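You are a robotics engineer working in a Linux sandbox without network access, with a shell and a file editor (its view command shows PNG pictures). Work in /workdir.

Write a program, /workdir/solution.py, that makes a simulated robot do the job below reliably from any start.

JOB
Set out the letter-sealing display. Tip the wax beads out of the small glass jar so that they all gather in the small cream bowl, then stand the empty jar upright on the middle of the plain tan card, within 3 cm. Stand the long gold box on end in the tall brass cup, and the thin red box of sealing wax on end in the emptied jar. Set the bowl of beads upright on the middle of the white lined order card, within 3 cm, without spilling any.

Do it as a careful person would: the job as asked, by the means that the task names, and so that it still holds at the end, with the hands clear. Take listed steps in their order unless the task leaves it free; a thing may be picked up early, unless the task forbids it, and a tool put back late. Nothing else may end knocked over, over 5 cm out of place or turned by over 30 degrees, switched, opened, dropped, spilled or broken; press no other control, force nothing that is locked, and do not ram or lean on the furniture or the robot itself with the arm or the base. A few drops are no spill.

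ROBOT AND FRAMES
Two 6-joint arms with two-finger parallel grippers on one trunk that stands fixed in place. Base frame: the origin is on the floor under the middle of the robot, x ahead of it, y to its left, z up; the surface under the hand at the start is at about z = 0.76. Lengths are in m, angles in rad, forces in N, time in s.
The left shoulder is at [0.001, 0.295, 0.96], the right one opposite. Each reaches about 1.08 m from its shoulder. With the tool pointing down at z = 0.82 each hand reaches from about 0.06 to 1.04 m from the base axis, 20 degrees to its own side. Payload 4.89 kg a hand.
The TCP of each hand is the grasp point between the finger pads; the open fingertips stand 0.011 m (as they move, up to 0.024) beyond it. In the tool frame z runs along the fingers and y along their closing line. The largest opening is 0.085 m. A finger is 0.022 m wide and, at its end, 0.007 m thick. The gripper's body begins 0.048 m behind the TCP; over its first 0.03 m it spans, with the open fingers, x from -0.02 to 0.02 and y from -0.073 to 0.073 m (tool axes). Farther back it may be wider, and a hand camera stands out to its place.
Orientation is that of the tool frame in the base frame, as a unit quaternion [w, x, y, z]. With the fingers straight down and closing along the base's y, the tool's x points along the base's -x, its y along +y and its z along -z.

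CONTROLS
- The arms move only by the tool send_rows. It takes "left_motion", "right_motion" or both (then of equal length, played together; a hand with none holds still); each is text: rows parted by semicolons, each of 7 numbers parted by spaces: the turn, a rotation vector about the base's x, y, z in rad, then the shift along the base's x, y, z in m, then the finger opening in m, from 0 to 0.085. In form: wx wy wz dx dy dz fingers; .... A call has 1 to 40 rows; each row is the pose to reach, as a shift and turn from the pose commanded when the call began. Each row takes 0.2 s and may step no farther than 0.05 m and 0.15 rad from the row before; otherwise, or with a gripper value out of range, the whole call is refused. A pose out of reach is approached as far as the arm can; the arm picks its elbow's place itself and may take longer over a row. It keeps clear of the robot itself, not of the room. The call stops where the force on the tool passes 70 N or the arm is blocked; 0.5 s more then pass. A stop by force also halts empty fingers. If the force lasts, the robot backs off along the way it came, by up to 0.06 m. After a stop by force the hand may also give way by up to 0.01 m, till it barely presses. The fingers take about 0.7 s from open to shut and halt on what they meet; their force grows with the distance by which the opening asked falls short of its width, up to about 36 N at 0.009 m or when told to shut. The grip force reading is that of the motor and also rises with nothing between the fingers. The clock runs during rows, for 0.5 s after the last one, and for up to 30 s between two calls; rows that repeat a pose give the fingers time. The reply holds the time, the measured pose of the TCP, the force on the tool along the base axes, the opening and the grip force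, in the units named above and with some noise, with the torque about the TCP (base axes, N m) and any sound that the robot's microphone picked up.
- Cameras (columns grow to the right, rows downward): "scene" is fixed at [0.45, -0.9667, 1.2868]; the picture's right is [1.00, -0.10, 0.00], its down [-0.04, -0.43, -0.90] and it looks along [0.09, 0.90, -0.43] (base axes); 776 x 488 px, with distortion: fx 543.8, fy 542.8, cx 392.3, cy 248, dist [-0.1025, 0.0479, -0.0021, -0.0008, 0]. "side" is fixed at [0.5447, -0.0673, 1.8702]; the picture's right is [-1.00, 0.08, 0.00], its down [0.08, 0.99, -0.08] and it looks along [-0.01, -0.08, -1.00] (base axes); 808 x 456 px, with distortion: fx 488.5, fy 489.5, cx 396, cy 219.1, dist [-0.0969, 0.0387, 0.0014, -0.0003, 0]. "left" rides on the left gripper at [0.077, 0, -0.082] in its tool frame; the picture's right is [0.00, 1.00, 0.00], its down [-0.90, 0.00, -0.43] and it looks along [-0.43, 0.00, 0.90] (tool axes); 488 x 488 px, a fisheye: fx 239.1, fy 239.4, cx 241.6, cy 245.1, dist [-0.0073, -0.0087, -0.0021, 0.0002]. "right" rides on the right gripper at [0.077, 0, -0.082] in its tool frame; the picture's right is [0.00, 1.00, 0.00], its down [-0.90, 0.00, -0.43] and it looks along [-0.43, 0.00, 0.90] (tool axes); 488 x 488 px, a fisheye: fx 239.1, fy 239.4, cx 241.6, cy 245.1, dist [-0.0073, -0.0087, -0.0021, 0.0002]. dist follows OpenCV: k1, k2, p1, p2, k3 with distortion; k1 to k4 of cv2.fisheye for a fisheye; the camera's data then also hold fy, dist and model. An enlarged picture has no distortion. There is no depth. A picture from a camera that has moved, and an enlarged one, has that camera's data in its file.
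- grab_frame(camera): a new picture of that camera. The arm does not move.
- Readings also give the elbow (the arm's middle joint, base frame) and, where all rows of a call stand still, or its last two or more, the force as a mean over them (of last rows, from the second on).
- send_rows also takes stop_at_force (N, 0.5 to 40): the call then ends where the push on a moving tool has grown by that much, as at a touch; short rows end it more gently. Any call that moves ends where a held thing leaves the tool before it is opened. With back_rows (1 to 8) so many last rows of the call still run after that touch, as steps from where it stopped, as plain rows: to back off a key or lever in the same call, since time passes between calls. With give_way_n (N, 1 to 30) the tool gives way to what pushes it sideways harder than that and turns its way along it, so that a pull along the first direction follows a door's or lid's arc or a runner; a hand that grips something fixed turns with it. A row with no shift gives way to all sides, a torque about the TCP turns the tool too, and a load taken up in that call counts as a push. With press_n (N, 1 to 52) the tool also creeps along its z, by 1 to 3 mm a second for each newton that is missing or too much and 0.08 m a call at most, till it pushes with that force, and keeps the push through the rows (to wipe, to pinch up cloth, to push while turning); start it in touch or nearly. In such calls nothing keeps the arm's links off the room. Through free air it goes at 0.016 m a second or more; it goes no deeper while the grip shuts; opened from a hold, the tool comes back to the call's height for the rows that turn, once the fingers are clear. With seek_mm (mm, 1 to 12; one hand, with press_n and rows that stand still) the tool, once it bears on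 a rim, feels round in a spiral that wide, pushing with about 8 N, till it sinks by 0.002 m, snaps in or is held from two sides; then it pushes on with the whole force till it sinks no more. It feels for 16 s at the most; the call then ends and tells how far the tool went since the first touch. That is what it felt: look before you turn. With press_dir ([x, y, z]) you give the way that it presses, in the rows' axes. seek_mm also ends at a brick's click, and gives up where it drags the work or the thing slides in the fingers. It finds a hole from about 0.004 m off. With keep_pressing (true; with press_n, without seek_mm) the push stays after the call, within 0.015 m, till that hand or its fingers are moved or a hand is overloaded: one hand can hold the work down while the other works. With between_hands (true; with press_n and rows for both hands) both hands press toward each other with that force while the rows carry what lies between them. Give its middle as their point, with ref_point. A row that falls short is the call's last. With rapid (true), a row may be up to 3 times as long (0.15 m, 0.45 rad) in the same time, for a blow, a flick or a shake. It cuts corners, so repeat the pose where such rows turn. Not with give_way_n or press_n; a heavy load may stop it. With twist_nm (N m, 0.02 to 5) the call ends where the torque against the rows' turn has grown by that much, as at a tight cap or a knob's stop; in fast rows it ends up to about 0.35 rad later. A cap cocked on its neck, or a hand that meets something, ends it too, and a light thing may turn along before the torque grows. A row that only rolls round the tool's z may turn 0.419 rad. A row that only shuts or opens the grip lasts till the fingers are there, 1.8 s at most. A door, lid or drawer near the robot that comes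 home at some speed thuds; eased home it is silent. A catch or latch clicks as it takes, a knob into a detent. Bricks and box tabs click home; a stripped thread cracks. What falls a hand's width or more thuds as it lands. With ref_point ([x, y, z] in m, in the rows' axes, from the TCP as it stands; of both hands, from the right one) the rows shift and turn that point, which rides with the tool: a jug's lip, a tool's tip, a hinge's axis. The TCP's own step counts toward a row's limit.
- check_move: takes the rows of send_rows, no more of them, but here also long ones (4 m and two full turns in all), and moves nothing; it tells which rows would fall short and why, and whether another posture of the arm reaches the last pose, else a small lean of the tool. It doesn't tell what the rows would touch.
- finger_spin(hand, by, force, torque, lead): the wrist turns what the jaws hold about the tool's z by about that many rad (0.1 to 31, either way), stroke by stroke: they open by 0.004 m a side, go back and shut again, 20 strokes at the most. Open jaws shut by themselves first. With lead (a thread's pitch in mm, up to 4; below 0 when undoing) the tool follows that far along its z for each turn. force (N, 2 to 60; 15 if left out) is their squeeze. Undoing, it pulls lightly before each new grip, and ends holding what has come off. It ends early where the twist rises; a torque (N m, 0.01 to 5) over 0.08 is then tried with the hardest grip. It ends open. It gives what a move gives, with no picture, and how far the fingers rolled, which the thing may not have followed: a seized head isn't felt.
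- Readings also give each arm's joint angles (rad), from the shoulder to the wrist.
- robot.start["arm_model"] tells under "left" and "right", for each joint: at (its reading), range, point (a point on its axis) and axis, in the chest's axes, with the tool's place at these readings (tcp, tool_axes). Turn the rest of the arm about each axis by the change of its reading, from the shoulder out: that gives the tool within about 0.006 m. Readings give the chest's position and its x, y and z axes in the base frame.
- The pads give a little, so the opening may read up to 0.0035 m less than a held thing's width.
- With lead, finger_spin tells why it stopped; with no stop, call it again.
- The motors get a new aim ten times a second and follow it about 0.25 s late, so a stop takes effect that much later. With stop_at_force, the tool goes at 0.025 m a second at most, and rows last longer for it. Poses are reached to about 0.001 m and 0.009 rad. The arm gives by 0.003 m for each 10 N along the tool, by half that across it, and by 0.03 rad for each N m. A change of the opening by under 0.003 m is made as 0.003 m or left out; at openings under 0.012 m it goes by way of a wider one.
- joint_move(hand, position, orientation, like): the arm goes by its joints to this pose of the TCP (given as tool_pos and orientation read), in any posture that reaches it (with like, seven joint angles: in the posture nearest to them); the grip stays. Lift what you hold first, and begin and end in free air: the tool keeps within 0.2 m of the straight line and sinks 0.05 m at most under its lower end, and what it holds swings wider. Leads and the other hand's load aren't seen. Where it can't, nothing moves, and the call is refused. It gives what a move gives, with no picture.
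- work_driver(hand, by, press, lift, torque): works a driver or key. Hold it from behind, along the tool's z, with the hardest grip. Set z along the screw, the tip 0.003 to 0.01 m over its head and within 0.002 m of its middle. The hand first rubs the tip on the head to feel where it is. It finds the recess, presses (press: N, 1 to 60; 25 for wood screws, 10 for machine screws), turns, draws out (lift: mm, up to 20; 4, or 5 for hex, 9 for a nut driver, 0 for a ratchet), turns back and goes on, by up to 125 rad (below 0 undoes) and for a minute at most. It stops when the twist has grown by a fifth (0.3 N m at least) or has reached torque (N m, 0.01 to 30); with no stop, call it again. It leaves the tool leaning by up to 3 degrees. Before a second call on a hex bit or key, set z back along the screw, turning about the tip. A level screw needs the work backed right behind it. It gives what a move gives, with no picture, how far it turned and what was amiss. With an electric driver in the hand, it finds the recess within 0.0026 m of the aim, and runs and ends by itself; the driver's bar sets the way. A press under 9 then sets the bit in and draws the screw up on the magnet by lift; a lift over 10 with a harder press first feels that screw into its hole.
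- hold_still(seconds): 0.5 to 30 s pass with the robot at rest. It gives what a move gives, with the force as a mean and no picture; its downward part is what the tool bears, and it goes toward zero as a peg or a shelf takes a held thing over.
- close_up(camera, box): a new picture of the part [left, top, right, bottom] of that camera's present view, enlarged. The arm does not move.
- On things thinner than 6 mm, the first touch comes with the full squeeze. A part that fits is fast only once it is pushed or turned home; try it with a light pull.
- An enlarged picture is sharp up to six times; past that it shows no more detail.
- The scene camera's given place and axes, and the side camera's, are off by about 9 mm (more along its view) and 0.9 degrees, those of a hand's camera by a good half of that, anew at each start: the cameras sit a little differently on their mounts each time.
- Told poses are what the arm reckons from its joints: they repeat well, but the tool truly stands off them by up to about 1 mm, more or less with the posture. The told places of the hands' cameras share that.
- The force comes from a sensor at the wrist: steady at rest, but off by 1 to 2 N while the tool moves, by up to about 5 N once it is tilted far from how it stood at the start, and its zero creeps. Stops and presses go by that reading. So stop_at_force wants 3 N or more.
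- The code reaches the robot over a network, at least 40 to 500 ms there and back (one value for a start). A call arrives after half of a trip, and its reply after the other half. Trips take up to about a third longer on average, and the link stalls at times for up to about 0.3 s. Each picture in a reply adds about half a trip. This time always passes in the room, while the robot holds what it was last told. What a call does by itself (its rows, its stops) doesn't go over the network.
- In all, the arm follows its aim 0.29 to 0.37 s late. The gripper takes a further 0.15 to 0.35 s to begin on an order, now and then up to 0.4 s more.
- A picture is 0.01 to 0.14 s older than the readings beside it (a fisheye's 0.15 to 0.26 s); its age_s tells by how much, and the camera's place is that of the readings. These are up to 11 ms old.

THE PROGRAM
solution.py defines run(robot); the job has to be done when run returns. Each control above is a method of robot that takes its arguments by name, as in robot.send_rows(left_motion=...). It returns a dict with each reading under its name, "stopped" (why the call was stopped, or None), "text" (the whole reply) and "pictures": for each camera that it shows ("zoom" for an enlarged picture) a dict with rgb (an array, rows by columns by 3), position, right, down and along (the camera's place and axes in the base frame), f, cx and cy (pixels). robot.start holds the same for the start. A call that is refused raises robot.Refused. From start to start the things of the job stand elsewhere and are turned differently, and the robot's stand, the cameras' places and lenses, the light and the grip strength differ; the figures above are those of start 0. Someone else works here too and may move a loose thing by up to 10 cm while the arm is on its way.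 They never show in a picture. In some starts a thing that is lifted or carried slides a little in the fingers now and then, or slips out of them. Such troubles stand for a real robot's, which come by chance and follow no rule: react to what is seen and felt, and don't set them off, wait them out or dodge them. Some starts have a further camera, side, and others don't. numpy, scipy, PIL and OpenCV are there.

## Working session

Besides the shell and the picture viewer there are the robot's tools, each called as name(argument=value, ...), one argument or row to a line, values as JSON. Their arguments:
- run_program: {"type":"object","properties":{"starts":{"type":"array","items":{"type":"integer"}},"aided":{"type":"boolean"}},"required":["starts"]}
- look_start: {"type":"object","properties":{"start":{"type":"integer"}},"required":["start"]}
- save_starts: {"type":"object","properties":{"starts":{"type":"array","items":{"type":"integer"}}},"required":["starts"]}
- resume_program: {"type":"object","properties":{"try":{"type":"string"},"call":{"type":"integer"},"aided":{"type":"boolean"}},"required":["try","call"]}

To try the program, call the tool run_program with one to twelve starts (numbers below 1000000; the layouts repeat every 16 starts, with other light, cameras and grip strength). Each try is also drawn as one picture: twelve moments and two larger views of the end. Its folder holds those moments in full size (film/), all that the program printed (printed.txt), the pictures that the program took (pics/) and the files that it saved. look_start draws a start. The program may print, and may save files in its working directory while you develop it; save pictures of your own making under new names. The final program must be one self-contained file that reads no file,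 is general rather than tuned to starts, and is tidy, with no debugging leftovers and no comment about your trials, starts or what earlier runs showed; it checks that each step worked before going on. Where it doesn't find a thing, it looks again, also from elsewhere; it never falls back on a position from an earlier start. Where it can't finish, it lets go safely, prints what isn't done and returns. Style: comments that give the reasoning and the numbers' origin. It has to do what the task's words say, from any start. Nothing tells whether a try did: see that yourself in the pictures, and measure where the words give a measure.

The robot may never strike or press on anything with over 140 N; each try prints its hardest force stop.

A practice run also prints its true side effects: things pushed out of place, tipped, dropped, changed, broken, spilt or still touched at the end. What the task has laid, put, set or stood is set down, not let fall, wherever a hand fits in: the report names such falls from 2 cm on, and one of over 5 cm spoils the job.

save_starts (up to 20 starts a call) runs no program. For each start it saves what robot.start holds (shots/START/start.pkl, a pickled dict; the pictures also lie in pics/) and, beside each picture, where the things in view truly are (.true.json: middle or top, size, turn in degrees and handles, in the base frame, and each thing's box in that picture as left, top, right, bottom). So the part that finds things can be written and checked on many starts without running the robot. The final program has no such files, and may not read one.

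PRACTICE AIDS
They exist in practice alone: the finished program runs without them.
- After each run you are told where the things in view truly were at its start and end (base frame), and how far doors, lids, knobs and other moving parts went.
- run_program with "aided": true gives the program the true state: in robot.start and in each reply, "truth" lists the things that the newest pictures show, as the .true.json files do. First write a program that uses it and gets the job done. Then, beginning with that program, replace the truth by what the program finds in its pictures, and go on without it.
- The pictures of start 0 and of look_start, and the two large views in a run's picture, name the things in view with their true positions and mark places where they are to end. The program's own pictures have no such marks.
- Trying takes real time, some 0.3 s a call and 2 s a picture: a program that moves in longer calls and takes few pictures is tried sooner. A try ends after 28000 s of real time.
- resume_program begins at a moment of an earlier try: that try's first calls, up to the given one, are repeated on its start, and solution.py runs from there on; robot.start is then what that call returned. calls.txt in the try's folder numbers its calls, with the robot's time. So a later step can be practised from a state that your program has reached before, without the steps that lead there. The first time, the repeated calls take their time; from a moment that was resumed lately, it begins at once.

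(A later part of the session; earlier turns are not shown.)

```bash
cd /workdir; cat dev/p1_arm.py dev/p4_plan.py
```

```text
# ---------------------------------------------------------------- one arm

class Arm:
    """Kinematics, motion and camera of one arm. The left arm is the mirror image of the right one."""

    def __init__(self, robot, side):
        self.robot, self.side = robot, side
        self.mirror = np.array([1.0, 1.0 if side == "right" else -1.0, 1.0])
        model = robot.start["arm_model"][side]
        point, axis = np.array(model["point"]), np.array(model["axis"])
        across = lambda v: norm(v - (v @ axis[1]) * axis[1])
        self.base = (point[0] + robot.start["chest position"]) * self.mirror
        self.upper, self.fore = across(point[3] - point[1]), across(point[4] - point[3])
        self.offset = abs((point[5] - point[0]) @ axis[1])
        self.wrist = abs((point[6] - point[5]) @ axis[5])
        self.hand = abs((model["tcp"] - point[5]) @ axis[6])
        self.limits = np.delete(np.array(model["range"]), 2, 0)
        self.reply = robot.start
        self.p, self.R = self.measured()
        self.opening = min(OPEN, self.width)
        eye, axes = camera_pose(robot.start["pictures"][side])
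        self.camera, self.mount = (self.R.T @ (eye - self.p), self.R.T @ axes), np.zeros(6)
        self.pixels = min(robot.start["pictures"][side]["rgb"].shape[:2])
        self.grip = self.load = None  # how the fingers hold what, the latter as a Thing in the tool frame
        self.trail = []  # the poses passed since the last one in free air

    def read(self, name):
        return np.array(self.reply[f"{self.side}_{name}"])

    @property
    def width(self):
        return float(self.read("width"))

    @property
    def pose(self):
        return self.p, self.R

    def holding(self):
        """Empty fingers go on to the opening asked: 10 mm under the load's width, or shut."""
        return self.load is not None and self.width > max(self.grip.width - 0.005, 0.002)

    def measured(self):
        return self.read("tool_pos"), Rotation.from_quat(np.roll(self.read("orientation"), -1)).as_matrix()

    def solve(self, p, R):
        """Joint angles (elbow up, wrist as at the start) and the links as balls; None out of reach."""
        x, z = R[:, 0] * self.mirror, R[:, 2] * self.mirror
        w = p * self.mirror - self.hand * z - self.base
        out = np.hypot(w[0], w[1])
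        if out < self.offset + 0.02:
            return None
        pan = np.arctan2(w[1], w[0]) - np.arcsin(self.offset / out)
        u, n = level(pan), level(pan + np.pi / 2)
        e = cross(z, n)
        e /= norm(e) + 1e-12
        v = w - self.wrist * e
        bend = ((v @ u) ** 2 + v[2] ** 2 - self.upper ** 2 - self.fore ** 2) / (2 * self.upper * self.fore)
        if abs(bend) > 1:
            return None
        elbow = np.arccos(bend)
        lift = np.arctan2(v @ u, v[2]) - np.arctan2(self.fore * np.sin(elbow), self.upper + self.fore * bend)
        q = np.array([pan, lift, elbow, lift + elbow - np.arctan2(-e[2], e @ u),
                      np.arccos(min(max(z @ n, -1), 1)), np.arctan2(x @ cross(e, z), -x @ e)])
        joints = np.array([UP, self.offset * n, self.upper * (np.sin(lift) * u + np.cos(lift) * UP), v, w])
        return q, np.column_stack([(LINKS[:, :5] @ joints + self.base) * self.mirror, LINKS[:, 5]])

    def axes_at(self, q):
        """The tool's axes at these joint angles."""
        u, n = level(q[0]), level(q[0] + np.pi / 2)
        pitch = q[1] + q[2] - q[3]
        e = np.cos(pitch) * u - np.sin(pitch) * UP
        z = np.sin(q[4]) * cross(n, e) + np.cos(q[4]) * n
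        x = (np.sin(q[5]) * cross(e, z) - np.cos(q[5]) * e) * self.mirror
        z = z * self.mirror
        return np.column_stack([x, cross(z, x), z])

    def slack(self, q):
        """Least angle left before a joint's limit, a stretched elbow or a flat wrist, over rows of angles."""
        return min(np.min(q - self.limits[:, 0]), np.min(self.limits[:, 1] - q), np.min(q[:, 2]) - 0.2,
                   np.pi / 2 - np.max(abs(q[:, 4] - np.pi / 2)) - 0.25)

    def reaches(self, pose):
        solved = self.solve(*pose)
        return solved is not None and self.slack(solved[0][None]) > 0

    def play(self, poses, **options):
        """Send poses as rows; returns why the robot stopped, or None."""
        for first in range(0, len(poses), 40):
            part = poses[first:first + 40]
            rows = [[*turn_of(R @ self.R.T), *(p - self.p), self.opening] for p, R in part]
            text = ";".join(" ".join(f"{v:.5f}" for v in row) for row in rows)
            try:
                self.reply = self.robot.send_rows(**{self.side + "_motion": text}, **options)
            except self.robot.Refused as refusal:
                return str(refusal)
            p, R = self.measured()
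            off = [norm(p - q) / 0.006 + norm(turn_of(R @ S.T)) / 0.04 for q, S in part]
            self.trail.append(self.pose)
            if self.reply["stopped"] or off[-1] > 1.5:
                self.trail += part[:int(np.argmin(off))]
                self.p, self.R = p, R
                return self.reply["stopped"] or "it fell short"
            self.trail += part[:-1]
            self.p, self.R = part[-1]
        return None

    def follow(self, path, speed=0.2, spin=0.6, **options):
        """Follow a fine list of poses at up to `speed` m/s and `spin` rad/s, easing in and out."""
        path = [self.pose] + list(path)
        legs = [max(norm(b[0] - a[0]) / speed, norm(turn_of(b[1] @ a[1].T)) / spin, 1e-6)
                for a, b in zip(path, path[1:])]
        clock = np.concatenate([[0], np.cumsum(legs)])
        count = int(np.ceil(clock[-1] / 0.2)) + (2 if clock[-1] > 0.3 else 0)
        index = np.arange(count)
        pace = np.minimum(np.minimum(index + 1, count - index), 3).astype(float)
        poses = []
        for t in np.cumsum(pace) / pace.sum() * clock[-1]:
            k = min(np.searchsorted(clock, t) - 1, len(legs) - 1)
            (p0, R0), (p1, R1), s = path[k], path[k + 1], (t - clock[k]) / legs[k]
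            poses.append((p0 + s * (p1 - p0), turn(s * turn_of(R1 @ R0.T)) @ R0))
        return self.play(poses, **options)

    def go(self, path, **options):
        """Follow a path on which nothing should be met."""
        stopped = self.follow(path, **options)
        if stopped:
            raise Trouble(f"the {self.side} arm stopped: {stopped}")

    def back_out(self):
        """Return to free air the way the hand came."""
        way_back, self.trail = self.trail[::-1], []
        if way_back:
            self.follow(way_back, speed=0.05, spin=0.3)
        self.trail = []

    def fingers(self, opening):
        self.opening = float(np.clip(opening, 0, OPEN))
        self.play([self.pose] * 2)
        return self.width

    def look(self):
        """A picture at rest: the arm lags by 0.4 s and a fisheye picture by up to 0.3 s more."""
        self.reply = self.robot.hold_still(seconds=0.5)
        picture = self.robot.grab_frame(camera=self.side)["pictures"][self.side]
        return View(picture, self.camera, self.mount, min(self.width, OPEN))

    def close_up(self, pixels):
        """An enlarged picture of the part of the last view that holds these pixels."""
        box = np.concatenate([pixels.min(0) - 4, pixels.max(0) + 4]).clip(0, self.pixels)
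        picture = self.robot.close_up(camera=self.side, box=[int(edge) for edge in box])["pictures"]["zoom"]
        return View(picture, self.camera, self.mount, min(self.width, OPEN))


# The links as balls. A row weighs five vectors (up, the shoulder's side offset, the elbow, and the two
# wrist joints) and ends with a radius: the stand and upper arm (7 rows), the forearm (4), the wrist (3).
LINKS = np.array([(-0.1, 0, 0, 0, 0, 0.075), (0, 0, 0, 0, 0, 0.075)]
                 + [(0, 1, s, 0, 0, 0.068) for s in np.linspace(0, 1, 5)]
                 + [(0, -s, 1 - s, s, 0, 0.05) for s in (0, 0.25, 0.5, 0.75)]
                 + [(0, -1, 0, 1, 0, 0.062), (0, 0, 0, 1, 0, 0.062), (0, 0, 0, 0, 1, 0.062)])


# ---------------------------------------------------------------- keeping clear

def gaps(balls, others):
    """For each ball, the gap to the nearest of the others."""
    apart = norm(balls[..., :, None, :3] - others[..., None, :, :3], axis=-1)
    return (apart - others[..., None, :, 3]).min(-1) - balls[..., 3]


def parked(arm):
    """Where an arm waits while the other one works: high up, out at its own side."""
    return np.array([0.36, -0.52, 1.15]) * arm.mirror, leaning(0, 0, False)


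class Space:
    """What one arm has to keep clear of: the table and what is on it, the wall and the robot itself."""

    def __init__(self, arm, other, relief, things, wall):
        self.arm, self.relief, self.things, self.wall = arm, relief, things, wall
        self.other = np.vstack([other.solve(*parked(other))[1], placed(hand_balls(OPEN)[-9:], *parked(other))])

    def room(self, points):
        """How far points are from the things in the room."""
        x, z = points[..., 0], points[..., 2] - TABLE
        # The plate that carries the arms reaches to x = 0.17 and stands 0.04 m above the table.
        # Tall things along the wall rise out of the relief; until there is one, stay above its reach.
        found = [outside(x - 0.17, z - 0.04), outside(self.wall - x, 0.24 - z),
                 self.relief.gap(points) if self.relief else z - 0.18]
        return np.min(found + [thing.gap(points) for thing in self.things], axis=0)

    def risk(self, poses, balls, smooth=False):
        """Near 0 for poses with room to spare, about 1 where it gets tight, infinite where it can't be done."""
        solved = []
        for pose in poses:
            solved.append(self.arm.solve(*pose))
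            if solved[-1] is None:
                return np.inf
        q, links = (np.array(part) for part in zip(*solved))
        slack = self.arm.slack(q)
        # A jump of a joint means that it would have to pass through its limit.
        if slack < 0 or np.max(abs(np.diff(q, axis=0)), initial=0) > (0.7 if smooth else 2.5):
            return np.inf
        moving = np.concatenate([[placed(balls, *pose) for pose in poses], links[:, 7:]], axis=1)
        radius = moving[0, :, 3]
        gap = np.minimum(self.room(moving[..., :3]), moving[..., 2] - TABLE + 0.002) - radius
        large = radius > 0.01
        hand = large & (np.arange(len(radius)) < len(balls))
        gap[:, large] = np.minimum(gap[:, large], gaps(moving[:, large], self.other) - 0.02)
        own = min(gaps(moving[:, hand], links[:, :11]).min(), gaps(links[:, -3:], links[:, :6]).min())
        #DBG
        self.last = (slack, gap.min(0), own)
        #END
        # The relief is good to two cells: by that much a finger may seem to overlap it and still fit.
        if gap.min() < -0.005 or gap[:, large].min() < -0.001 or own < 0.008:
            return np.inf
        # Large parts are known less well and want more room: clear plastic hardly shows in the relief.
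        return (np.exp(-gap[:, ~large].min() / 0.004) * 2 + np.exp(-gap[:, large].min() / 0.008) * 3
                + np.exp(-gap[:, large].min() / 0.03) + np.exp(-own / 0.015) + 2 * np.exp(-slack / 0.1))

    def detour(self, pose, other):
        """A small cost for how far the joints have to turn between two poses."""
        ends = [self.arm.solve(*end) for end in (pose, other or pose)]
        return 0.1 * norm(ends[0][0] - ends[1][0]) if all(ends) else 0.0

    def route(self, goal):
        """The least roundabout of several arcs to a pose that has room all along.

        An upright load is only turned about the plumb line. Otherwise the wrist turns joint by joint,
        which keeps it inside its limits.
        """
        (p0, R0), (p1, R1), arm = self.arm.pose, goal, self.arm
        load = arm.load.balls(0.025, 0.002) if arm.load else np.zeros((0, 4))
        balls = np.vstack([hand_balls(arm.opening), load])
        upright = bool(arm.load and arm.load.kind.round)
        if arm.solve(p0, R0) is None or arm.solve(p1, R1) is None:
            raise Trouble(f"the {arm.side} arm doesn't reach that far")
        q0, q1 = arm.solve(p0, R0)[0], arm.solve(p1, R1)[0]
        shares = np.linspace(0, 1, int(8 + norm(p1 - p0) / 0.025 + abs(q1 - q0).max() / 0.25))[1:]
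        if upright:
            change = R1 @ R0.T
            yaw = np.arctan2(change[1, 0], change[0, 0])
            rest = turn_of(turn(-yaw * UP) @ change)
            turns = [[turn(s * angle * UP) @ turn(s * rest) @ R0 for s in shares]
                     for angle in (yaw, yaw - np.copysign(2 * np.pi, yaw))]
        else:
            turns = [[arm.axes_at(q0 + s * (q1 - q0)) for s in shares]]
        aside = level(np.arctan2(*(p1 - p0)[1::-1]) + np.pi / 2)
        # A vessel is carried low, so it rather goes round a thing than over it, be that early or late on its way.
        bulges = [(side, peak) for side in (-0.05, 0.05, -0.1, 0.1, -0.16, 0.16, -0.23, 0.23)
                  for peak in ((0.5, 0.25, 0.75) if upright else (0.5,))]
        arcs = sorted(((10 if upright else 1) * lift + abs(side) + 0.5 * k, lift, side, peak, k)
                      for lift in (0, 0.02, 0.04, 0.07, 0.11, 0.16) for k in range(len(turns))
                      for side, peak in [(0, 0.5)] + bulges)
        ends = self.risk([goal], balls) + min(self.risk([arm.pose], balls), 3)
        best, least = None, np.inf
        for detour, lift, side, peak, k in arcs:
            if detour + ends / 2 > least:
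                break
            out = side * np.sin(np.interp(shares, (0, peak, 1), (0, np.pi / 2, np.pi)))
            up = lift * np.interp(shares, (0, 0.25, 0.75, 1), (0, 1, 1, 0))
            places = p0 + np.column_stack([shares, out, up]) @ [p1 - p0, aside, UP]
            path = list(zip(places, turns[k]))
            cost = detour + max(self.risk(path, balls, smooth=True), ends / 2)
            if arm.load and cost < least:
                # A load may sag in the fingers, so it had better have nothing close under it either.
                under = np.array([placed(load, p - (0.012 if upright else 0.025) * UP, R)[:, :3] for p, R in path])
                steps = norm(np.diff(places, axis=0, prepend=[p0]), axis=1)
                cost += 3 * steps @ np.exp(-self.room(under).min(1).clip(0) / 0.01)
            if cost < least:
                best, least = path, cost
        if best is None:
            raise Trouble(f"the {arm.side} arm has no free way")
        return best


# ---------------------------------------------------------------- ways to hold, pour and set down

HEADINGS = rad(np.arange(0, 360, 12))
FLOOR = 0.004  # thickness of the jar's and the cup's bottom


class Grip:
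    """A way to hold a kind of thing, given by the tool's pose in the thing's own frame."""

    def __init__(self, kind, spot, axes, width, opening, cost, way_in=()):
        self.load = Thing(kind, np.zeros(3)).in_hand(np.array(spot), axes)
        self.width, self.opening, self.cost = width, opening, cost
        self.release = opening if kind.round else width + 0.005
        self.way_in = [stop @ axes for stop in way_in]  # stops on the way to a vessel, in the tool frame

    def poses(self, thing):
        """The stops on the way in. A box may lean on something: come down as plumb as its sides allow."""
        p, R = thing.tool_pose(self.load)
        if thing.kind.round:
            return [(p + R @ stop, R) for stop in self.way_in]
        return [(p + rise * (UP - R[2, 1] * R[:, 1]), R) for rise in (0.1, 0.045, 0)]

    def way_out(self, p, R):
        """The way from a load that was let go: back as the hand came, but straight up off a box in a vessel."""
        if self.load.kind.round:
            return [(p + R @ stop, R) for stop in self.way_in[::-1]]
        return [(p + rise * UP, R) for rise in (0, 0.05, 0.11)]


def grips(kind):
    if kind is JAR:
        # From the side, so that the jar can be tipped right over in front of the hand. The TCP stays
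        # 5 mm short of the axis and 33 mm under the rim, which leaves the palm 8 mm of room.
        return [Grip(kind, (-0.005, 0, -0.033), leaning(0, rad(lean), True), 0.064, OPEN, cost,
                     [(-0.05, 0, 0.09), (-0.025, 0, 0.05), (0, 0, 0)]) for lean, cost in ((60, 0), (52, 0.3))]
    if kind is BOWL:
        # The bowl is wider than the jaws: pinch its wall. That leans out by 13 degrees and is straight
        # for 28 mm under the rim; the tips take 25 mm of it, which is still well above the beads.
        slope = turn(rad(13) * level(np.pi / 2))
        return [Grip(kind, (0.053, 0, -0.001), slope @ leaning(side, 0, False), 0.005, 0.022, 0,
                     [(0.0125, 0, 0.1), (0.0085, 0, 0.0375), (0, 0, 0)]) for side in (np.pi / 2, -np.pi / 2)]
    # A box is taken near one end, so that the fingers stay above the vessel's rim. The fingers lean
    # toward the other end; a quarter turn later they point forward and down, which reaches farthest.
    return box_grips(kind, (0.002, 0.006, 0.012, 0.022), (22, 29, 36, 43))


def box_grips(kind, insets, leans, spares=(0.0045, 0.008, 0.014), bites=(0.018, 0.023, 0.028)):
    """Grips across a box, by how far from its end they are, the fingers' lean in degrees, the spare
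    opening on the way in, and how far the pads' lowest corners reach down the box's sides."""
    length, width = kind.size
    found = []
    for inset, lean, spare, bite in product(insets, rad(leans), spares, {min(b, kind.height - 0.002) for b in bites}):
        over = tip_reach(width) * np.cos(lean) + 0.011 * abs(np.sin(lean)) - bite
        cost = 2 * np.exp(-spare / 2 / 0.004) + 60 * (0.028 - bite) + 1.5 * np.exp(-inset / 0.008)
        found.append(Grip(kind, (inset - length / 2, 0, over), leaning(0, lean, True), width, width + spare, cost))
    return found


def spins(thing):
    """The same thing, turned in all the ways that make no difference to it."""
    if thing.kind.round:
        return [Thing(thing.kind, thing.top, turn(heading * UP)) for heading in HEADINGS]
    ways = [thing.moved(0, angle * thing.axes[:, 2]) for angle in (0, np.pi)]
    # A box that has come to stand on end can also be taken from behind.
    middle = thing.top - thing.kind.height / 2 * thing.axes[:, 2]
    return ways + [way.swung(middle, np.pi * way.axes[:, 0]) for way in ways if way.axes[2, 2] < 0.5]


# The pouring lip's way: tilt in degrees, distance short of the bowl's middle, height over its rim.
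# The jar's flank passes 5 mm over the near rim, so the beads fall as little as they can.
POUR = np.array([(0, 0.075, 0.06), (25, 0.042, 0.05), (45, 0.024, 0.04), (60, 0.016, 0.029), (75, 0.014, 0.0165),
                 (90, 0.012, 0.006), (105, 0.012, 0.005), (125, 0.012, 0.006)])


def pouring(load, bowl, heading, tilts):
    """Tool poses that tip the jar over the bowl, away from the hand."""
    poses = []
    for tilt in tilts:
        short, over = (np.interp(tilt, POUR[:, 0], POUR[:, k]) for k in (1, 2))
        axes = turn(heading * UP) @ turn(rad(tilt) * level(np.pi / 2))
        lip = bowl.top - short * level(heading) + over * UP
        poses.append(Thing(JAR, lip - 0.032 * axes[:, 0], axes).tool_pose(load))
    return poses


def standing(load, target, heading):
    """The tool pose at which its load stands on a card, or on end in a vessel."""
    kind = load.kind
    if kind.round:
        return Thing(kind, target.top + kind.height * UP, turn(heading * UP)).tool_pose(load)
    axes = turn(heading * UP) @ turn(np.pi / 2 * level(np.pi / 2))
    # The cup has room to stand the box 6 mm toward its far side, which lets the fingers in deeper.
    middle = target.top + (FLOOR - target.kind.height + kind.size[0] / 2) * UP
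    aside = kind.height / 2 - (0.006 if target.kind is CUP else 0)
    return Thing(kind, middle + aside * axes[:, 2], axes).tool_pose(load)


def sinking(load, target, heading, opening):
    """The lowest pose at which the opened hand stays 3 mm off a vessel's wall, and how far the load then hangs."""
    p, R = standing(load, target, heading)
    if load.kind.round:
        return p, R, 0.0
    hand = placed(hand_balls(opening), p, R)
    # The wall lies between 5 mm inside and 1 mm outside the bright line of the rim.
    beside = np.maximum(abs(target.beside(hand[:, :3]) + 0.002) - 0.003, 0)
    over = np.sqrt(np.maximum((hand[:, 3] + 0.003) ** 2 - beside ** 2, 0))
    hang = max(0.0, np.max(np.where(over > 0, target.top[2] + over - hand[:, 2], 0)))
    return p + hang * UP, R, hang
```

```bash
cd /workdir; sed -n 1,330p dev/p5_job.py
```

```text
# ---------------------------------------------------------------- the job

KINDS = {"jar": [JAR], "bowl": [BOWL], "cup": [CUP], "tan card": [TAN_CARD], "order card": [ORDER_CARD],
         "gold box": GOLD_BOX, "red box": RED_BOX}
# What goes where, in the order asked; the jar is emptied on its way.
STEPS = {"jar": "tan card", "gold box": "cup", "red box": "jar", "bowl": "order card"}

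# Where the right hand's camera looks over the table from (the left one's is mirrored): its place, the
# hand's heading and lean in degrees, and whether the camera is on top. The turns between the views
# are what shows how the camera sits.
SURVEY = [((0.36, -0.25, 1.14), 0, 0, False), ((0.42, -0.04, 1.12), 20, 0, False),
          ((0.60, -0.20, 1.12), 0, 8, False), ((0.60, -0.06, 1.12), -70, 20, True),
          ((0.84, -0.08, 1.10), -10, 32, True), ((0.86, -0.22, 1.10), 45, 32, True),
          ((0.76, -0.14, 1.12), 70, 25, True), ((0.68, -0.34, 1.12), 90, 25, True),
          ((0.50, -0.36, 1.12), 110, 25, True)]
# How far the hand may lean (degrees) and stand back (m) for a place to show within 35 degrees of its
# camera's axis, which is 25 degrees off the fingers'.
STANCES = [(0, 0), (15, 0), (30, 0), (15, 0.07), (30, 0.07), (30, 0.14)]


def cheapest(options):
    return min(options, key=lambda option: option[0])


class Job:
    def __init__(self, robot):
        self.arms = [Arm(robot, side) for side in ("right", "left")]
        self.relief = None
        self.things = {}  # by name, where each thing stands or last stood
        self.lost = set()  # those that have to be looked for before going on
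        self.boxed = set()  # the boxes that stand in their vessels
        self.held = None  # the name of what is in a hand
        self.panel = None  # how wide the face of a held box shows
        self.stops = 0  # how often the hand was stopped since it took that
        self.missed = []  # the places and openings of grasps that have failed since the last good one
        self.mishaps = Counter()
        self.poured = False

    def contents(self, vessel):
        return [box for box in self.boxed if STEPS[box] == vessel]

    def place(self, name, thing):
        for box in self.contents(name):
            self.things[box] = self.things[box].moved(thing.top - self.things[name].top)
        self.things[name] = thing

    # ---- moving about

    def other(self, arm):
        return self.arms[arm is self.arms[0]]

    def space(self, arm, *without):
        without = (*without, self.held, *self.contents(self.held))
        things = [thing for name, thing in self.things.items() if name not in without and thing.kind.solid]
        wall = max([0.97] + [thing.top[0] for thing in self.things.values()]) + 0.035
        return Space(arm, self.other(arm), self.relief, things, wall)

    def park(self, arm):
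        if norm(arm.p - parked(arm)[0]) > 0.01:
            arm.go(self.space(arm).route(parked(arm)))
            arm.trail = []

    def travel(self, arm, goal):
        """Take an empty hand through free air; the other arm makes way first."""
        self.park(self.other(arm))
        arm.go(self.space(arm).route(goal))
        arm.trail = []

    # ---- looking

    def survey(self):
        """Look the table over with both hands, to find the things and what stands in the way."""
        views = []
        for arm in self.arms:
            own = []
            for place, heading, lean, camera_up in SURVEY:
                R = leaning(rad(heading) * arm.mirror[1], rad(lean), camera_up)
                self.travel(arm, (np.array(place) * arm.mirror - R @ arm.camera[0], R))
                own.append(arm.look())
            arm.mount = calibrate(own)
            views += own
        self.take_in(views)

    def take_in(self, views):
        for name, kinds in KINDS.items():
            score, self.things[name] = find(kinds, views)
            if score < CERTAIN:
                self.lost.add(name)
            #DBG
            note("found", name, self.things[name], score=score)
            #END
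        self.relief = Relief(views, [thing for name, thing in self.things.items() if name not in self.lost])

    def watch(self, place, earlier=()):
        """Look down on a place with the hand that gets there best, from elsewhere than in earlier views."""
        options = []
        for arm in self.arms:
            space, balls = self.space(arm), hand_balls(OPEN)
            for heading, (lean, back), rise in product(HEADINGS[::2], STANCES, (0, 0.05, 0.1)):
                R = leaning(heading, rad(lean), True)
                eye = np.array([*place[:2], TABLE + 0.26 + rise]) - back * level(heading)
                pose = eye - R @ arm.camera[0], R
                # The more the hand leans, the more of the place its fingers hide.
                cost = 5 * back + 3 * rise + rad(lean) + norm(pose[0] - arm.p) + space.detour(pose, arm.pose)
                cost += sum(2 * np.exp(-norm(eye[:2] - view.eye[:2]) / 0.05) for view in earlier)
                options.append((cost + space.risk([pose], balls), arm, pose))
        _, arm, pose = cheapest(options)
        self.travel(arm, pose)
        arm.fingers(OPEN)
        return arm.look()

    def uncover(self, view, name):
        """Where its vessel hides a card, no outline is to be expected."""
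        for vessel, card in STEPS.items():
            if card == name and vessel not in (*ENDS, *self.lost, self.held):
                view.hide(self.things[vessel].balls())

    def seek(self, name):
        """Look for a thing over the place where it was last, then round that place, then all over the table."""
        last, views, before = self.things[name].top, [], None
        if name in ENDS and norm(last[:2] - self.things[STEPS[name]].top[:2]) < 0.08:
            # It may have dropped right into its vessel.
            self.lost.remove(name)
            self.boxed.add(name)
            self.verify(name, STEPS[name])
            if name in self.boxed:
                return
        around = [last, last] + [last + 0.12 * level(heading) for heading in rad([180, 270, 90, 0])]
        for place in around + list(product((0.35, 0.6, 0.85), (-0.3, 0, 0.3))):
            views.append(self.watch(place, views))
            self.uncover(views[-1], name)
            # A box may have come down on top of something; it takes all the views round its place to tell.
            if name in ENDS and len(views) < len(around):
                #DBG
                note("seek", name, self.things[name], views[-1], score=0)
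                #END
                continue
            score, thing = find(KINDS[name], views, last if len(views) <= len(around) else None, 0.2)
            #DBG
            note("seek", name, thing, views[-1], score=score)
            #END
            if name in ENDS and len(views) == len(around):
                value, raised = fallen(KINDS[name], views, last)
                #DBG
                note("found", name, raised, score=value)
                note("level", rated(thing, *views)[0])
                #END
                if value > max(FAIR, rated(thing, *views)[0] + 0.1):
                    self.things[name] = raised
                    return self.lost.remove(name)
            # A good match will do once a further view bears it out, unless something else is known to stand there.
            good = score > SURE and before is not None and track(before, views[-1]) and thing.apart(before) < 0.005
            if score > CERTAIN or (good and (thing.kind.round or self.relief.gap(thing.top) > 0)):
                self.place(name, thing)
                self.relief.leave_out([thing])
                return self.lost.remove(name)
            before = thing
        raise Trouble(f"the {name} isn't to be seen")

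    def spot(self, view, name):
        """Look for a thing where it was, else near there; returns how far it has moved, None if it isn't seen."""
        last = self.things[name]
        self.uncover(view, name)
        thing, score = track(last, view), 1.0
        if thing is None:
            score, thing = find(KINDS[name], [view], last.top)
        #DBG
        note("spot", name, thing, view, last, score=score)
        #END
        moved = thing.apart(last) if thing.kind is last.kind else np.inf
        # Even a poor match is no chance when the best of a whole search lies just where the thing was.
        if score < (0.3 if moved < 0.004 else SURE if last.kind.round else CERTAIN):
            return None
        if moved > 0.01:
            self.relief.leave_out([thing])
        # Heights are good to 2 mm, and a slanting line of sight turns that into an error of place.
        sight = view.eye - thing.top
        slant = norm(sight[:2]) / sight[2]
        if slant < 0.65 or moved > 0.003 + 0.002 * slant:
            self.place(name, thing)
        return moved

    def box_in_hand(self, arm, view):
        """A held box as a close-up shows it. When it slips, it swings down about the pads' lowest corners."""
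        taken, last = (load.carried(view.tool_at, view.tool_axes) for load in (arm.grip.load, arm.load))
        pads, (length, width) = view.tool_at + view.tool_axes @ [-0.008, 0, 0.017], taken.kind.size
        corners = np.array(list(product((-0.15 * length, length / 2 + 0.025), (-0.8 * width, 0.8 * width), [0])))
        guesses = [taken.swung(pads, swing * taken.axes[:, 1]) for swing in rad([0, 25, 50] if self.panel else [0])]
        # A guess had better be 10 degrees short of the swing than beyond it, where the view grazes its face.
        for box in sorted(guesses, key=lambda guess: -guess.axes[:, 0] @ last.axes @ [1, 0, 0.18]):
            near = arm.close_up(view.pixel(box.world(corners)))
            found = stripe(box, near, self.panel or width - 2 * taken.kind.border)
            #DBG
            note("zoom", None, from_stripe(box, near, *found, self.panel or found[1].mean()) if found else box, near, box, score=stripe.last[2] if found else -1, panel=self.panel)
            #END
            if found:
                # At the first look the box still lies on the table, so the face shows at its true size.
                self.panel = self.panel or found[1].mean()
                seen = from_stripe(box, near, *found, self.panel)
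                if seen.axes[:, 0] @ box.axes[:, 0] > np.cos(rad(30)):
                    # Its weight only draws it outward; if it seems to have slid in, a crease was taken for its end.
                    inward = (box.top - pads) @ box.axes[:, 0] - (seen.top - pads) @ seen.axes[:, 0]
                    return seen.moved(inward * seen.axes[:, 0]) if inward > 0.007 else seen
        return last

    def check_load(self, arm):
        """Measure how the load lies in the fingers now; returns the view, with the load masked out."""
        view = arm.look()
        if not arm.holding():
            raise Trouble(f"the {self.held} slipped out of the fingers")
        tool = view.tool_at, view.tool_axes
        load = arm.load.carried(*tool)
        if load.kind.round:
            load = settled(load, view, empty=self.held == "jar" and self.poured and not self.contents("jar"))
        elif load.kind is not RED_BOX[1]:
            # Held across its lettered face, the red box can only swing the way in which the jar has room to spare.
            load = self.box_in_hand(arm, view)
        #DBG
        note("held", None, load, view, arm.load.carried(*tool))
        #END
        arm.load = load.in_hand(*tool)
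        view.hide(load.balls())
        return view

    # ---- choosing

    def best_pour(self, space, load, near=None):
        """(cost, heading) of the best way to pour; the shorter the full jar's way there, the better."""
        balls = np.vstack([hand_balls(0.064), load.balls(0.03, 0.002)])
        ways = [(heading, pouring(load, self.things["bowl"], heading, POUR[:, 0])) for heading in HEADINGS]
        return cheapest((space.risk(poses, balls) + space.detour(poses[0], near)
                         + 4 * norm(poses[0][0] - self.things["jar"].top), heading) for heading, poses in ways)

    def best_stand(self, space, grip, load, target, near=None):
        """(cost, heading) of the best way to stand a load on or in its target, and to get away again."""
        balls = hand_balls(grip.opening)
        options = []
        for heading in HEADINGS:
            p, R = standing(load, target, heading)
            hang = options[0][2] if options else sinking(load, target, heading, grip.release)[2]
            poses = grip.way_out(p + hang * UP, R)
            cost = space.risk(poses, balls) + space.detour(poses[0], near) + 40 * hang + (hang / 0.016) ** 4
            options.append((cost, heading, hang))
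        return cheapest(options)[:2]

    def doubt(self, grip, thing):
        """A cost for coming in at about the same place and with about the same opening as a grasp that failed."""
        return sum(1.5 * np.exp(-norm(grip.poses(thing)[0][0] - p) / 0.02 - abs(grip.opening - opening) / 0.003)
                   for p, opening in self.missed)

    def best_grasp(self, name, choice, later):
        """(cost, arm, grip, the thing turned to suit) of the best way to take a thing, from a choice of grips.

        later(arm, grip) gives the cost of what is to follow, and the pose at which that begins.
        """
        thing, options = self.things[name], []
        for arm in self.arms:
            space = self.space(arm, name)
            for grip in choice:
                balls = hand_balls(grip.opening)
                ways = [(grip.cost + space.risk(grip.poses(spun), balls) + self.doubt(grip, spun), spun)
                        for spun in spins(thing)]
                options.append((cheapest(ways)[0], arm, grip, space, ways))
        best = (np.inf, None, None, None)
        for least, arm, grip, space, ways in sorted(options, key=lambda option: option[0]):
            if least < best[0]:
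                rest, pose = later(arm, grip)
                best = cheapest([best] + [(cost + rest + space.detour(grip.poses(spun)[-1], pose), arm, grip, spun)
                                          for cost, spun in ways])
        return best

    def any_grasp(self, name):
        """The best way to take a box that will barely leave the table, for which nearly any grip will do."""
        choice = box_grips(self.things[name].kind, (0.003, 0.008, 0.02, 0.035, 0.05), (-12, 0, 15, 30))
        return self.best_grasp(name, choice, lambda arm, grip: (0.0, None))

    def to_stand(self, name, target):
        def later(arm, grip):
            cost, heading = self.best_stand(self.space(arm, name, target), grip, grip.load, self.things[target])
            return cost, standing(grip.load, self.things[target], heading)
        return later

    def to_pour(self, arm, grip):
        cost, heading = self.best_pour(self.space(arm, "jar", "bowl"), grip.load)
        cost += self.to_stand("jar", "tan card")(arm, grip)[0]
        return cost, pouring(grip.load, self.things["bowl"], heading, [0])[0]

    def best_shift(self, arm, neighbour):
        """The best short, straight way for a held box to where it and its neighbour have room for a finger."""
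        box, space, spaces = self.things[self.held], self.space(arm), [self.space(each) for each in self.arms]
        body, usual = box.balls(0.01, 0)[:, :3], box_grips(box.kind, [0.008], (22, 32, 43), [0.007], [0.023])
        options = [(np.inf, np.zeros(3))]
        for heading, far in product(HEADINGS, (0.007, 0.012, 0.018, 0.025, 0.035, 0.05)):
            shift = far * level(heading)
            apart = neighbour.gap(body + shift).min()
            if apart > 0.021 and min(space.room(body + s * shift).min() for s in (0.5, 1)) > -0.002:
                now = space.risk([(arm.p + shift, arm.R)], hand_balls(arm.grip.release))
                later = min(each.risk(grip.poses(spun.moved(shift)), hand_balls(grip.opening))
                            for each, grip, spun in product(spaces, usual, spins(box)))
                tight = np.exp(-space.room(body + shift).min() / 0.004) + 2 * np.exp((0.021 - apart) / 0.005)
                options.append((now / 2 + min(later, 20) + tight + 5 * far, shift))
        return cheapest(options)[1]

    def best_rest(self, arm):
        """The best pose for setting the load down again, within 25 mm of where it was taken from.

        A box that has swung down in the fingers can't be laid flat; it is set on its far edge.
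        """
        origin, space, balls = self.things[self.held], self.space(arm), hand_balls(arm.grip.release)
        body, options = origin.balls(0.01, 0)[:, :3], []
        edge = origin.world(np.array([origin.kind.size[0] / 2, 0, -origin.kind.height]))
        for heading, far in [(0, 0), *product(HEADINGS[::3], (0.007, 0.015, 0.025))]:
            shift = far * level(heading)
            tight = 3 * np.exp(-space.room(body + shift).min() / 0.004)
            for tilt in rad([0] if origin.kind.round else [0, 15, 30, 45, 60]):
                p, R = origin.swung(edge, tilt * origin.axes[:, 1]).moved(shift).tool_pose(arm.load)
                risk = space.risk([(p, R), (p + 0.05 * UP, R)], balls)
                options.append((min(risk, 100) + tight + 20 * far + 8 * tilt, (p, R)))
        return cheapest(options)[1]

    # ---- handling

    def take(self, name, grasp):
        """Grasp a thing. It or a neighbour may be moved meanwhile, so look again at each stop on the way in."""
        cost, arm, grip, thing = grasp
        #DBG
        note("grasp", name, cost, arm, grip, thing)
        #END
```

```bash
cd /workdir; sed -n 330,640p dev/p5_job.py; cat t51.py t56.py
```

```text
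        #END
        if cost == np.inf:
            self.lost.add(name)
            raise Trouble(f"there is no room to take the {name}")
        self.things[name] = thing
        self.missed.append((grip.poses(thing)[0][0], grip.opening))
        self.travel(arm, grip.poses(thing)[0])
        arm.fingers(grip.opening)
        for stop, pace in ((1, dict(speed=0.06)), (2, dict(speed=0.02, stop_at_force=4))):
            view = arm.look()
            moved = self.spot(view, name)
            if moved is None or moved > 0.008:
                self.lost.add(name)
                raise Trouble(f"the {name} isn't where it was")
            for other, last in list(self.things.items()):
                near = other not in (name, *self.boxed) and last.kind.solid and norm(last.top - thing.top) < 0.25
                if near and (self.spot(view, other) or 0) > 0.01:
                    raise Trouble(f"the {other} has been moved")
            thing = cheapest((norm(turn_of(spun.axes @ thing.axes.T)), spun) for spun in spins(self.things[name]))[1]
            arm.go([grip.poses(thing)[stop]], **pace)
        width = arm.fingers(0)
        #DBG
        note("width", width, arm.read("grip_force"))
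        #END
        if abs(width - grip.width) > 0.0035:
            arm.fingers(grip.opening)
            self.lost.add(name)
            raise Trouble(f"the fingers closed to {1000 * width:.0f} mm on the {name}")
        arm.opening = max(0.0, width - 0.01)
        arm.grip, arm.load, arm.trail = grip, grip.load, []
        self.things[name], self.held, self.panel, self.stops, self.missed = thing, name, None, 0, []
        return arm

    def carry(self, arm, target, choose, hover):
        """Bring the load to its target in legs of some 12 cm, with a look at both after each.

        choose(space) gives the cost and heading of the best way to end; hover(heading) is where that begins.
        Returns that heading, and whether the target was seen from there.
        """
        heading, path = None, []
        for _ in range(12):
            load = arm.load
            moved = self.spot(self.check_load(arm), target)
            # A slide of 13 mm leaves a vessel half of its bite; just off the table, a fresh grasp is soon had.
            # A box whose far end has come down by 55 mm hangs by a corner.
            just_lifted = arm.load.carried(*arm.pose).apart(self.things[self.held]) < 0.03
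            if arm.load.apart(arm.grip.load) > (0.013 if just_lifted and load.kind.round else 0.055):
                self.lost.add(self.held)
                raise Trouble(f"the {self.held} has slid in the fingers")
            if heading is None or max(moved or 0, 2 * arm.load.apart(load)) > 0.01:
                (cost, heading), path = choose(self.space(arm, target)), []
                #DBG
                note("aim", target, cost, np.degrees(heading))
                #END
                if cost == np.inf:
                    raise Trouble(f"there is no room at the {target}")
            p, R = hover(heading)
            if norm(p - arm.p) < 0.008 and norm(turn_of(R @ arm.R.T)) < 0.1:
                return heading, moved is not None
            path = path or self.space(arm).route((p, R))
            legs = np.ceil(sum(norm(b[0] - a[0]) for a, b in zip(path, path[1:])) / 0.12 + 0.01)
            count = int(np.ceil(len(path) / legs))
            arm.go(path[:count], speed=0.1, spin=0.45)
            arm.trail, path = [], path[count:]
        raise Trouble(f"the {self.held} didn't get to the {target}")

    def lower(self, arm, p, R, beyond):
        """Sink to a pose and up to `beyond` past it, till the load is felt to touch; returns the height left."""
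        if not arm.follow([(p + 0.006 * UP, R)], speed=0.02, stop_at_force=4):
            arm.follow([(p - beyond * UP, R)], speed=0.005, stop_at_force=3)
        #DBG
        note("down", arm.p[2] - p[2], arm.read("wrist_force"), arm.read("wrist_torque"))
        note("low", None, arm.load.carried(*arm.pose), arm.look())
        #END
        if not arm.holding():
            raise Trouble(f"the {self.held} slipped out of the fingers")
        return arm.p[2] - p[2]

    def let_go(self, arm):
        grip, thing, shut = arm.grip, arm.load.carried(*arm.pose), arm.opening
        self.place(self.held, thing if self.held in self.boxed else thing.grounded())
        self.held = arm.grip = arm.load = None
        # Fingers that fall short of their opening have jammed inside a rim, and would lift the vessel with them.
        for _ in range(3):
            if arm.fingers(grip.release) > grip.release - 0.0009:
                break
            #DBG
            note("JAM", arm.width)
            #END
            arm.fingers(shut)
            arm.follow([(arm.p + 0.004 * UP, arm.R)], speed=0.02)
        else:
            arm.fingers(grip.width + 0.002)
        #DBG
        note("released", arm.width, grip.release)
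        #END
        arm.follow(filter(arm.reaches, grip.way_out(*arm.pose)[1:]), speed=0.04)
        arm.trail = []

    def put_back(self, arm):
        """Set the load down about where it was taken from; with no way there, straight down."""
        name = self.held
        self.check_load(arm)
        p, R = self.best_rest(arm)
        try:
            arm.go(self.space(arm).route((p + (0.07 if name in ENDS else 0.022) * UP, R)), speed=0.1, spin=0.45)
        except Trouble:
            p, R = arm.p - (arm.load.carried(*arm.pose).balls(0.02, 0)[:, 2].min() - TABLE) * UP, arm.R
        self.lower(arm, p, R, 0.006)
        self.let_go(arm)
        self.lost.add(name)

    def shift(self, name, grasp, neighbour):
        """Move a box a little aside."""
        arm = self.take(name, grasp)
        (p, R), shift = arm.pose, self.best_shift(arm, self.things[neighbour])
        #DBG
        note("shift", shift)
        #END
        arm.go([(p + 0.004 * UP, R)], speed=0.02)
        arm.follow([(p + shift + 0.004 * UP, R)], speed=0.02, stop_at_force=4)
        arm.follow([(arm.p - 0.008 * UP, R)], speed=0.005, stop_at_force=3)
        self.let_go(arm)
        if self.spot(arm.look(), name) is None:
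            self.lost.add(name)
            raise Trouble(f"the {name} isn't where it was put")

    def fetch(self, name, target):
        """Take a thing and lift it; beside a box, first make room for an open finger (14 mm and 5 mm of play)."""
        def plan():
            later = self.to_stand(name, target) if self.poured else self.to_pour
            return self.best_grasp(name, grips(self.things[name].kind), later)

        if name in ENDS:
            other, = set(ENDS) - {name}
            between = self.things[name].gap(self.things[other].balls(0.01, 0)[:, :3]).min()
            if other not in self.boxed and between < 0.019:
                self.shift(other, self.any_grasp(other), name)
            # A grasp costs about 4 more where the fingers have no play at all; then the box is first drawn out.
            if plan()[0] > self.any_grasp(name)[0] + 5.5:
                self.shift(name, self.any_grasp(name), other)
        arm = self.take(name, plan())
        self.check_load(arm)
        # A vessel only has to clear the table; a box has to come out from between its neighbours.
        p, R = arm.pose
        rises = [0.055 * UP, 0.09 * UP - 0.03 * R[:, 2]] if name in ENDS else [0.022 * UP]
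        arm.go([(p + rise, R) for rise in rises], speed=0.05)
        arm.trail = []
        return arm

    def pour(self, arm):
        way = lambda heading, first, last: pouring(arm.load, self.things["bowl"], heading, np.linspace(first, last, 13))
        heading, _ = self.carry(arm, "bowl", lambda space: self.best_pour(space, arm.load, arm.pose),
                                lambda heading: way(heading, 0, 0)[0])
        # At 45 degrees nothing runs out yet, and the camera looks straight down on the bowl.
        arm.go(way(heading, 0, 45), speed=0.06, spin=0.3)
        moved = self.spot(self.check_load(arm), "bowl")
        if moved is None or moved > 0.01:
            raise Trouble("the bowl isn't under the jar")
        arm.go(way(heading, 45, 125), speed=0.03, spin=0.1)
        arm.play([arm.pose] * 5)
        arm.go(way(heading, 125, 0), speed=0.08, spin=0.45)
        arm.trail = []
        self.poured = True

    def put(self, arm, name, target):
        """Stand the load on or in its target, let go and draw back."""
        grip, is_box = arm.grip, name in ENDS

        def choose(space):
            return self.best_stand(space, grip, arm.load, self.things[target], arm.pose)

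        def hover(heading):
            p, R = standing(arm.load, self.things[target], heading)
            return p + (self.things[target].kind.height + 0.015 if is_box else 0.022) * UP, R

        # The red box has only 4 mm of play in the jar's mouth. If it meets the rim, try that much to either side.
        for aside in (0, -0.004, 0.004):
            heading, seen = self.carry(arm, target, choose, hover)
            # The load may hide a card, which is checked afterwards; but no box goes down on a guess.
            if is_box and not seen:
                raise Trouble(f"the {target} isn't under the {name}")
            p, R, hang = sinking(arm.load, self.things[target].moved(aside * level(heading)), heading, grip.release)
            #DBG
            note("hang", hang, aside)
            #END
            arm.go([(np.append(p[:2], arm.p[2]), R)], speed=0.03, spin=0.2)
            # Fingers that meet the rim a little early leave the box only a short way to settle.
            if self.lower(arm, p, R, 0.0 if hang > 0.002 else 0.004 if is_box else 0.012) + hang < 0.02:
                self.boxed |= {name} & set(ENDS)
                return self.let_go(arm)
            arm.back_out()
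        self.lost.add(target)
        raise Trouble(f"the {name} didn't go down far enough")

    def missing(self, view, vessel, other):
        """Which of the two a view doesn't show in place: a vessel, or else the box in it or the card under it."""
        if self.spot(view, vessel) is None:
            return vessel
        if other in ENDS:
            score, end = find([ENDS[other]], [view], self.things[vessel].top, 0.03)
            #DBG
            note("end", other, None, view, score=score)
            #END
            if score < 0.5:
                return other
            self.things[other] = end
            return None
        #DBG
        note("beads", vessel, beads(self.things[vessel], view))
        #END
        if vessel == "jar" and not self.contents(vessel) and beads(self.things[vessel], view) > 0.008:
            self.poured = False
        return other if self.spot(view, other) is None else None

    def verify(self, name, target):
        """See from above that a step has come out right; what one view doesn't show, two more may."""
        vessel, other = (target, name) if name in ENDS else (name, target)
        views, missing = [], []
        for _ in range(3):
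            views.append(self.watch(self.things[vessel].top, views))
            missing.append(self.missing(views[-1], vessel, other))
            if missing[-1] is None:
                return
        gone = other if other in missing else vessel
        self.boxed.discard(gone)
        self.lost.add(gone)

    # ---- the whole

    def undone(self):
        """The steps that are still to do; a vessel counts as placed within 2 of the 3 cm allowed."""
        def done(name, target):
            if name in ENDS:
                return name in self.boxed
            return (self.poured and name != self.held and not self.lost & {name, target}
                    and norm(self.things[name].top[:2] - self.things[target].top[:2]) < 0.02)
        return [(name, target) for name, target in STEPS.items() if not done(name, target)]

    def advance(self):
        """Do what comes next, from whatever state things are in; returns whether the job is seen to be done."""
        arm = next((arm for arm in self.arms if arm.load), None)
        if self.relief is None:
            self.survey()
        elif arm and (self.lost or self.held != self.undone()[0][0]):
            self.put_back(arm)
        elif self.lost:
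            self.seek(min(self.lost))
        elif self.undone():
            name, target = self.undone()[0]
            arm = arm or self.fetch(name, target)
            if not self.poured:
                self.pour(arm)
            self.put(arm, name, target)
            self.verify(name, target)
        else:
            # Someone may have moved a thing since it was set out.
            for name in ("gold box", "red box", "jar"):
                self.verify(name, STEPS[name])
            return not self.undone() and not self.lost
        return False

    def recover(self):
        """After a mishap, get the hands back into free air and note what has to be looked for."""
        for arm in self.arms:
            if arm.load:
                #DBG
                note("mishap", self.held, arm.load.carried(*arm.pose), arm.look())
                note("width", arm.width, arm.read("grip_force"), arm.p)
                #END
                name = self.held
                arm.fingers(arm.opening)
                self.stops += 1
                if not arm.holding():
                    self.let_go(arm)
                    self.lost.add(name)
                elif self.stops > 1:
                    self.lost.add(STEPS[name] if self.poured else "bowl")
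            arm.back_out()

    def attempt(self, action, *arguments):
        try:
            return action(*arguments)
        except Trouble as trouble:
            print("Mishap:", trouble)
            self.mishaps[str(trouble)] += 1
            #DBG
            note("TROUBLE", trouble)
            #END
            self.recover()
            return False


def run(robot):
    job = Job(robot)
    # A job without mishaps takes 6 rounds; each mishap takes 2 to 4 more. One that keeps coming back ends it.
    for _ in range(40):
        done = job.attempt(job.advance)
        if done or max(job.mishaps.values(), default=0) >= 4:
            break
    for arm in job.arms:
        if arm.load:
            job.attempt(job.put_back, arm)
        job.attempt(job.park, arm)
    if not done:
        left = ([] if job.poured else ["beads to bowl"]) + [f"{name} to {target}" for name, target in job.undone()]
        print("Not done:", ", ".join(left + [f"finding the {name}" for name in sorted(job.lost)]) or "the last check")
from off import *
def surveyed(folder):
    st = pickle.load(open('/workdir/shots/%d/start.pkl' % (int(folder.split('start')[1]) % 16), 'rb'))
    job = Job(Fk(st)); views = []; c='runs/%s/mounts2.pkl'%folder; ms=pickle.load(open(c,'rb')) if os.path.exists(c) else {}
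    for arm in job.arms:
        own = []
        for f in sorted(glob.glob('/workdir/runs/%s/pics/*_%s.json' % (folder, arm.side)))[1:10]:
            pic = json.load(open(f)); pic['rgb'] = cv2.imread(f[:-4] + 'png')[..., ::-1]
            own.append(View(pic, arm.camera, ms.get(arm.side,np.zeros(6)), OPEN))
        if arm.side not in ms: ms[arm.side] = calibrate(own)
        views += own
    pickle.dump(ms,open(c,'wb')); return views
def truth(folder):
    T={}
    for f in glob.glob('shots/%d/pics/*.true.json'%(int(folder.split('start')[1]) % 16))+glob.glob('shots/%d/*.true.json'%(int(folder.split('start')[1]) % 16)):
        d=json.load(open(f))
        for t in (d if isinstance(d,list) else d.get('things',[])): T[t['name']]=t
    return T
FOLD=[os.path.basename(f) for f in sorted(glob.glob('runs/02[05689]_*')+glob.glob('runs/03[012]_*'))]
if __name__=='__main__':
    out=[]
    for folder in FOLD[int(sys.argv[1])::2]:
        try: views=surveyed(folder)
        except Exception as e: print(folder,e); continue
        T=truth(folder); grid=Grid((0.12, -0.62), (1.16, 0.56), 0.002)
        for name,tn in (('gold box','gold sticker box'),('red box','sealing wax box')):
            for k,kind in enumerate(KINDS[name]):
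                for thing in candidates(kind,views,grid,7):
                    showing = [v for v in views if v.colours(thing.world(kind.outline)[None])[1].mean() > 0.4]
                    showing.sort(key=lambda v: norm(v.eye[:2] - thing.top[:2]))
                    s=[rated(thing,v)[0] for v in showing[:5]]
                    if max(s[:3],default=0)>0.45:
                        m=[rated(thing,*showing[:n])[0] for n in (2,3,4,6)]
                        out.append((folder,name,k,thing.top,norm(thing.top[:2]-T[tn]['centre'][:2]) if tn in T else -1,s,m))
        pickle.dump(out,open('t51_%s.pkl'%sys.argv[1],'wb'))
from t51 import *
for folder in FOLD[int(sys.argv[1])::2]:
    try: views=surveyed(folder)
    except Exception as e: print(folder,e); continue
    T=truth(folder); row=[folder]
    for name,tn in (('gold box','gold sticker box'),('red box','sealing wax box'),('order card','order card'),('jar','wax bead jar'),('bowl','small bowl'),('cup','brass cup'),('tan card','kraft card')):
        s,t=find(KINDS[name],views); row+=['%.2f %.1f %.2f'%(s,1000*norm(t.top[:2]-T[tn].get('centre',T[tn].get('top'))[:2]),max([a for a,b in find.all if norm(b.top-t.top)>.008],default=0))]
    print(*row,flush=True)
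```

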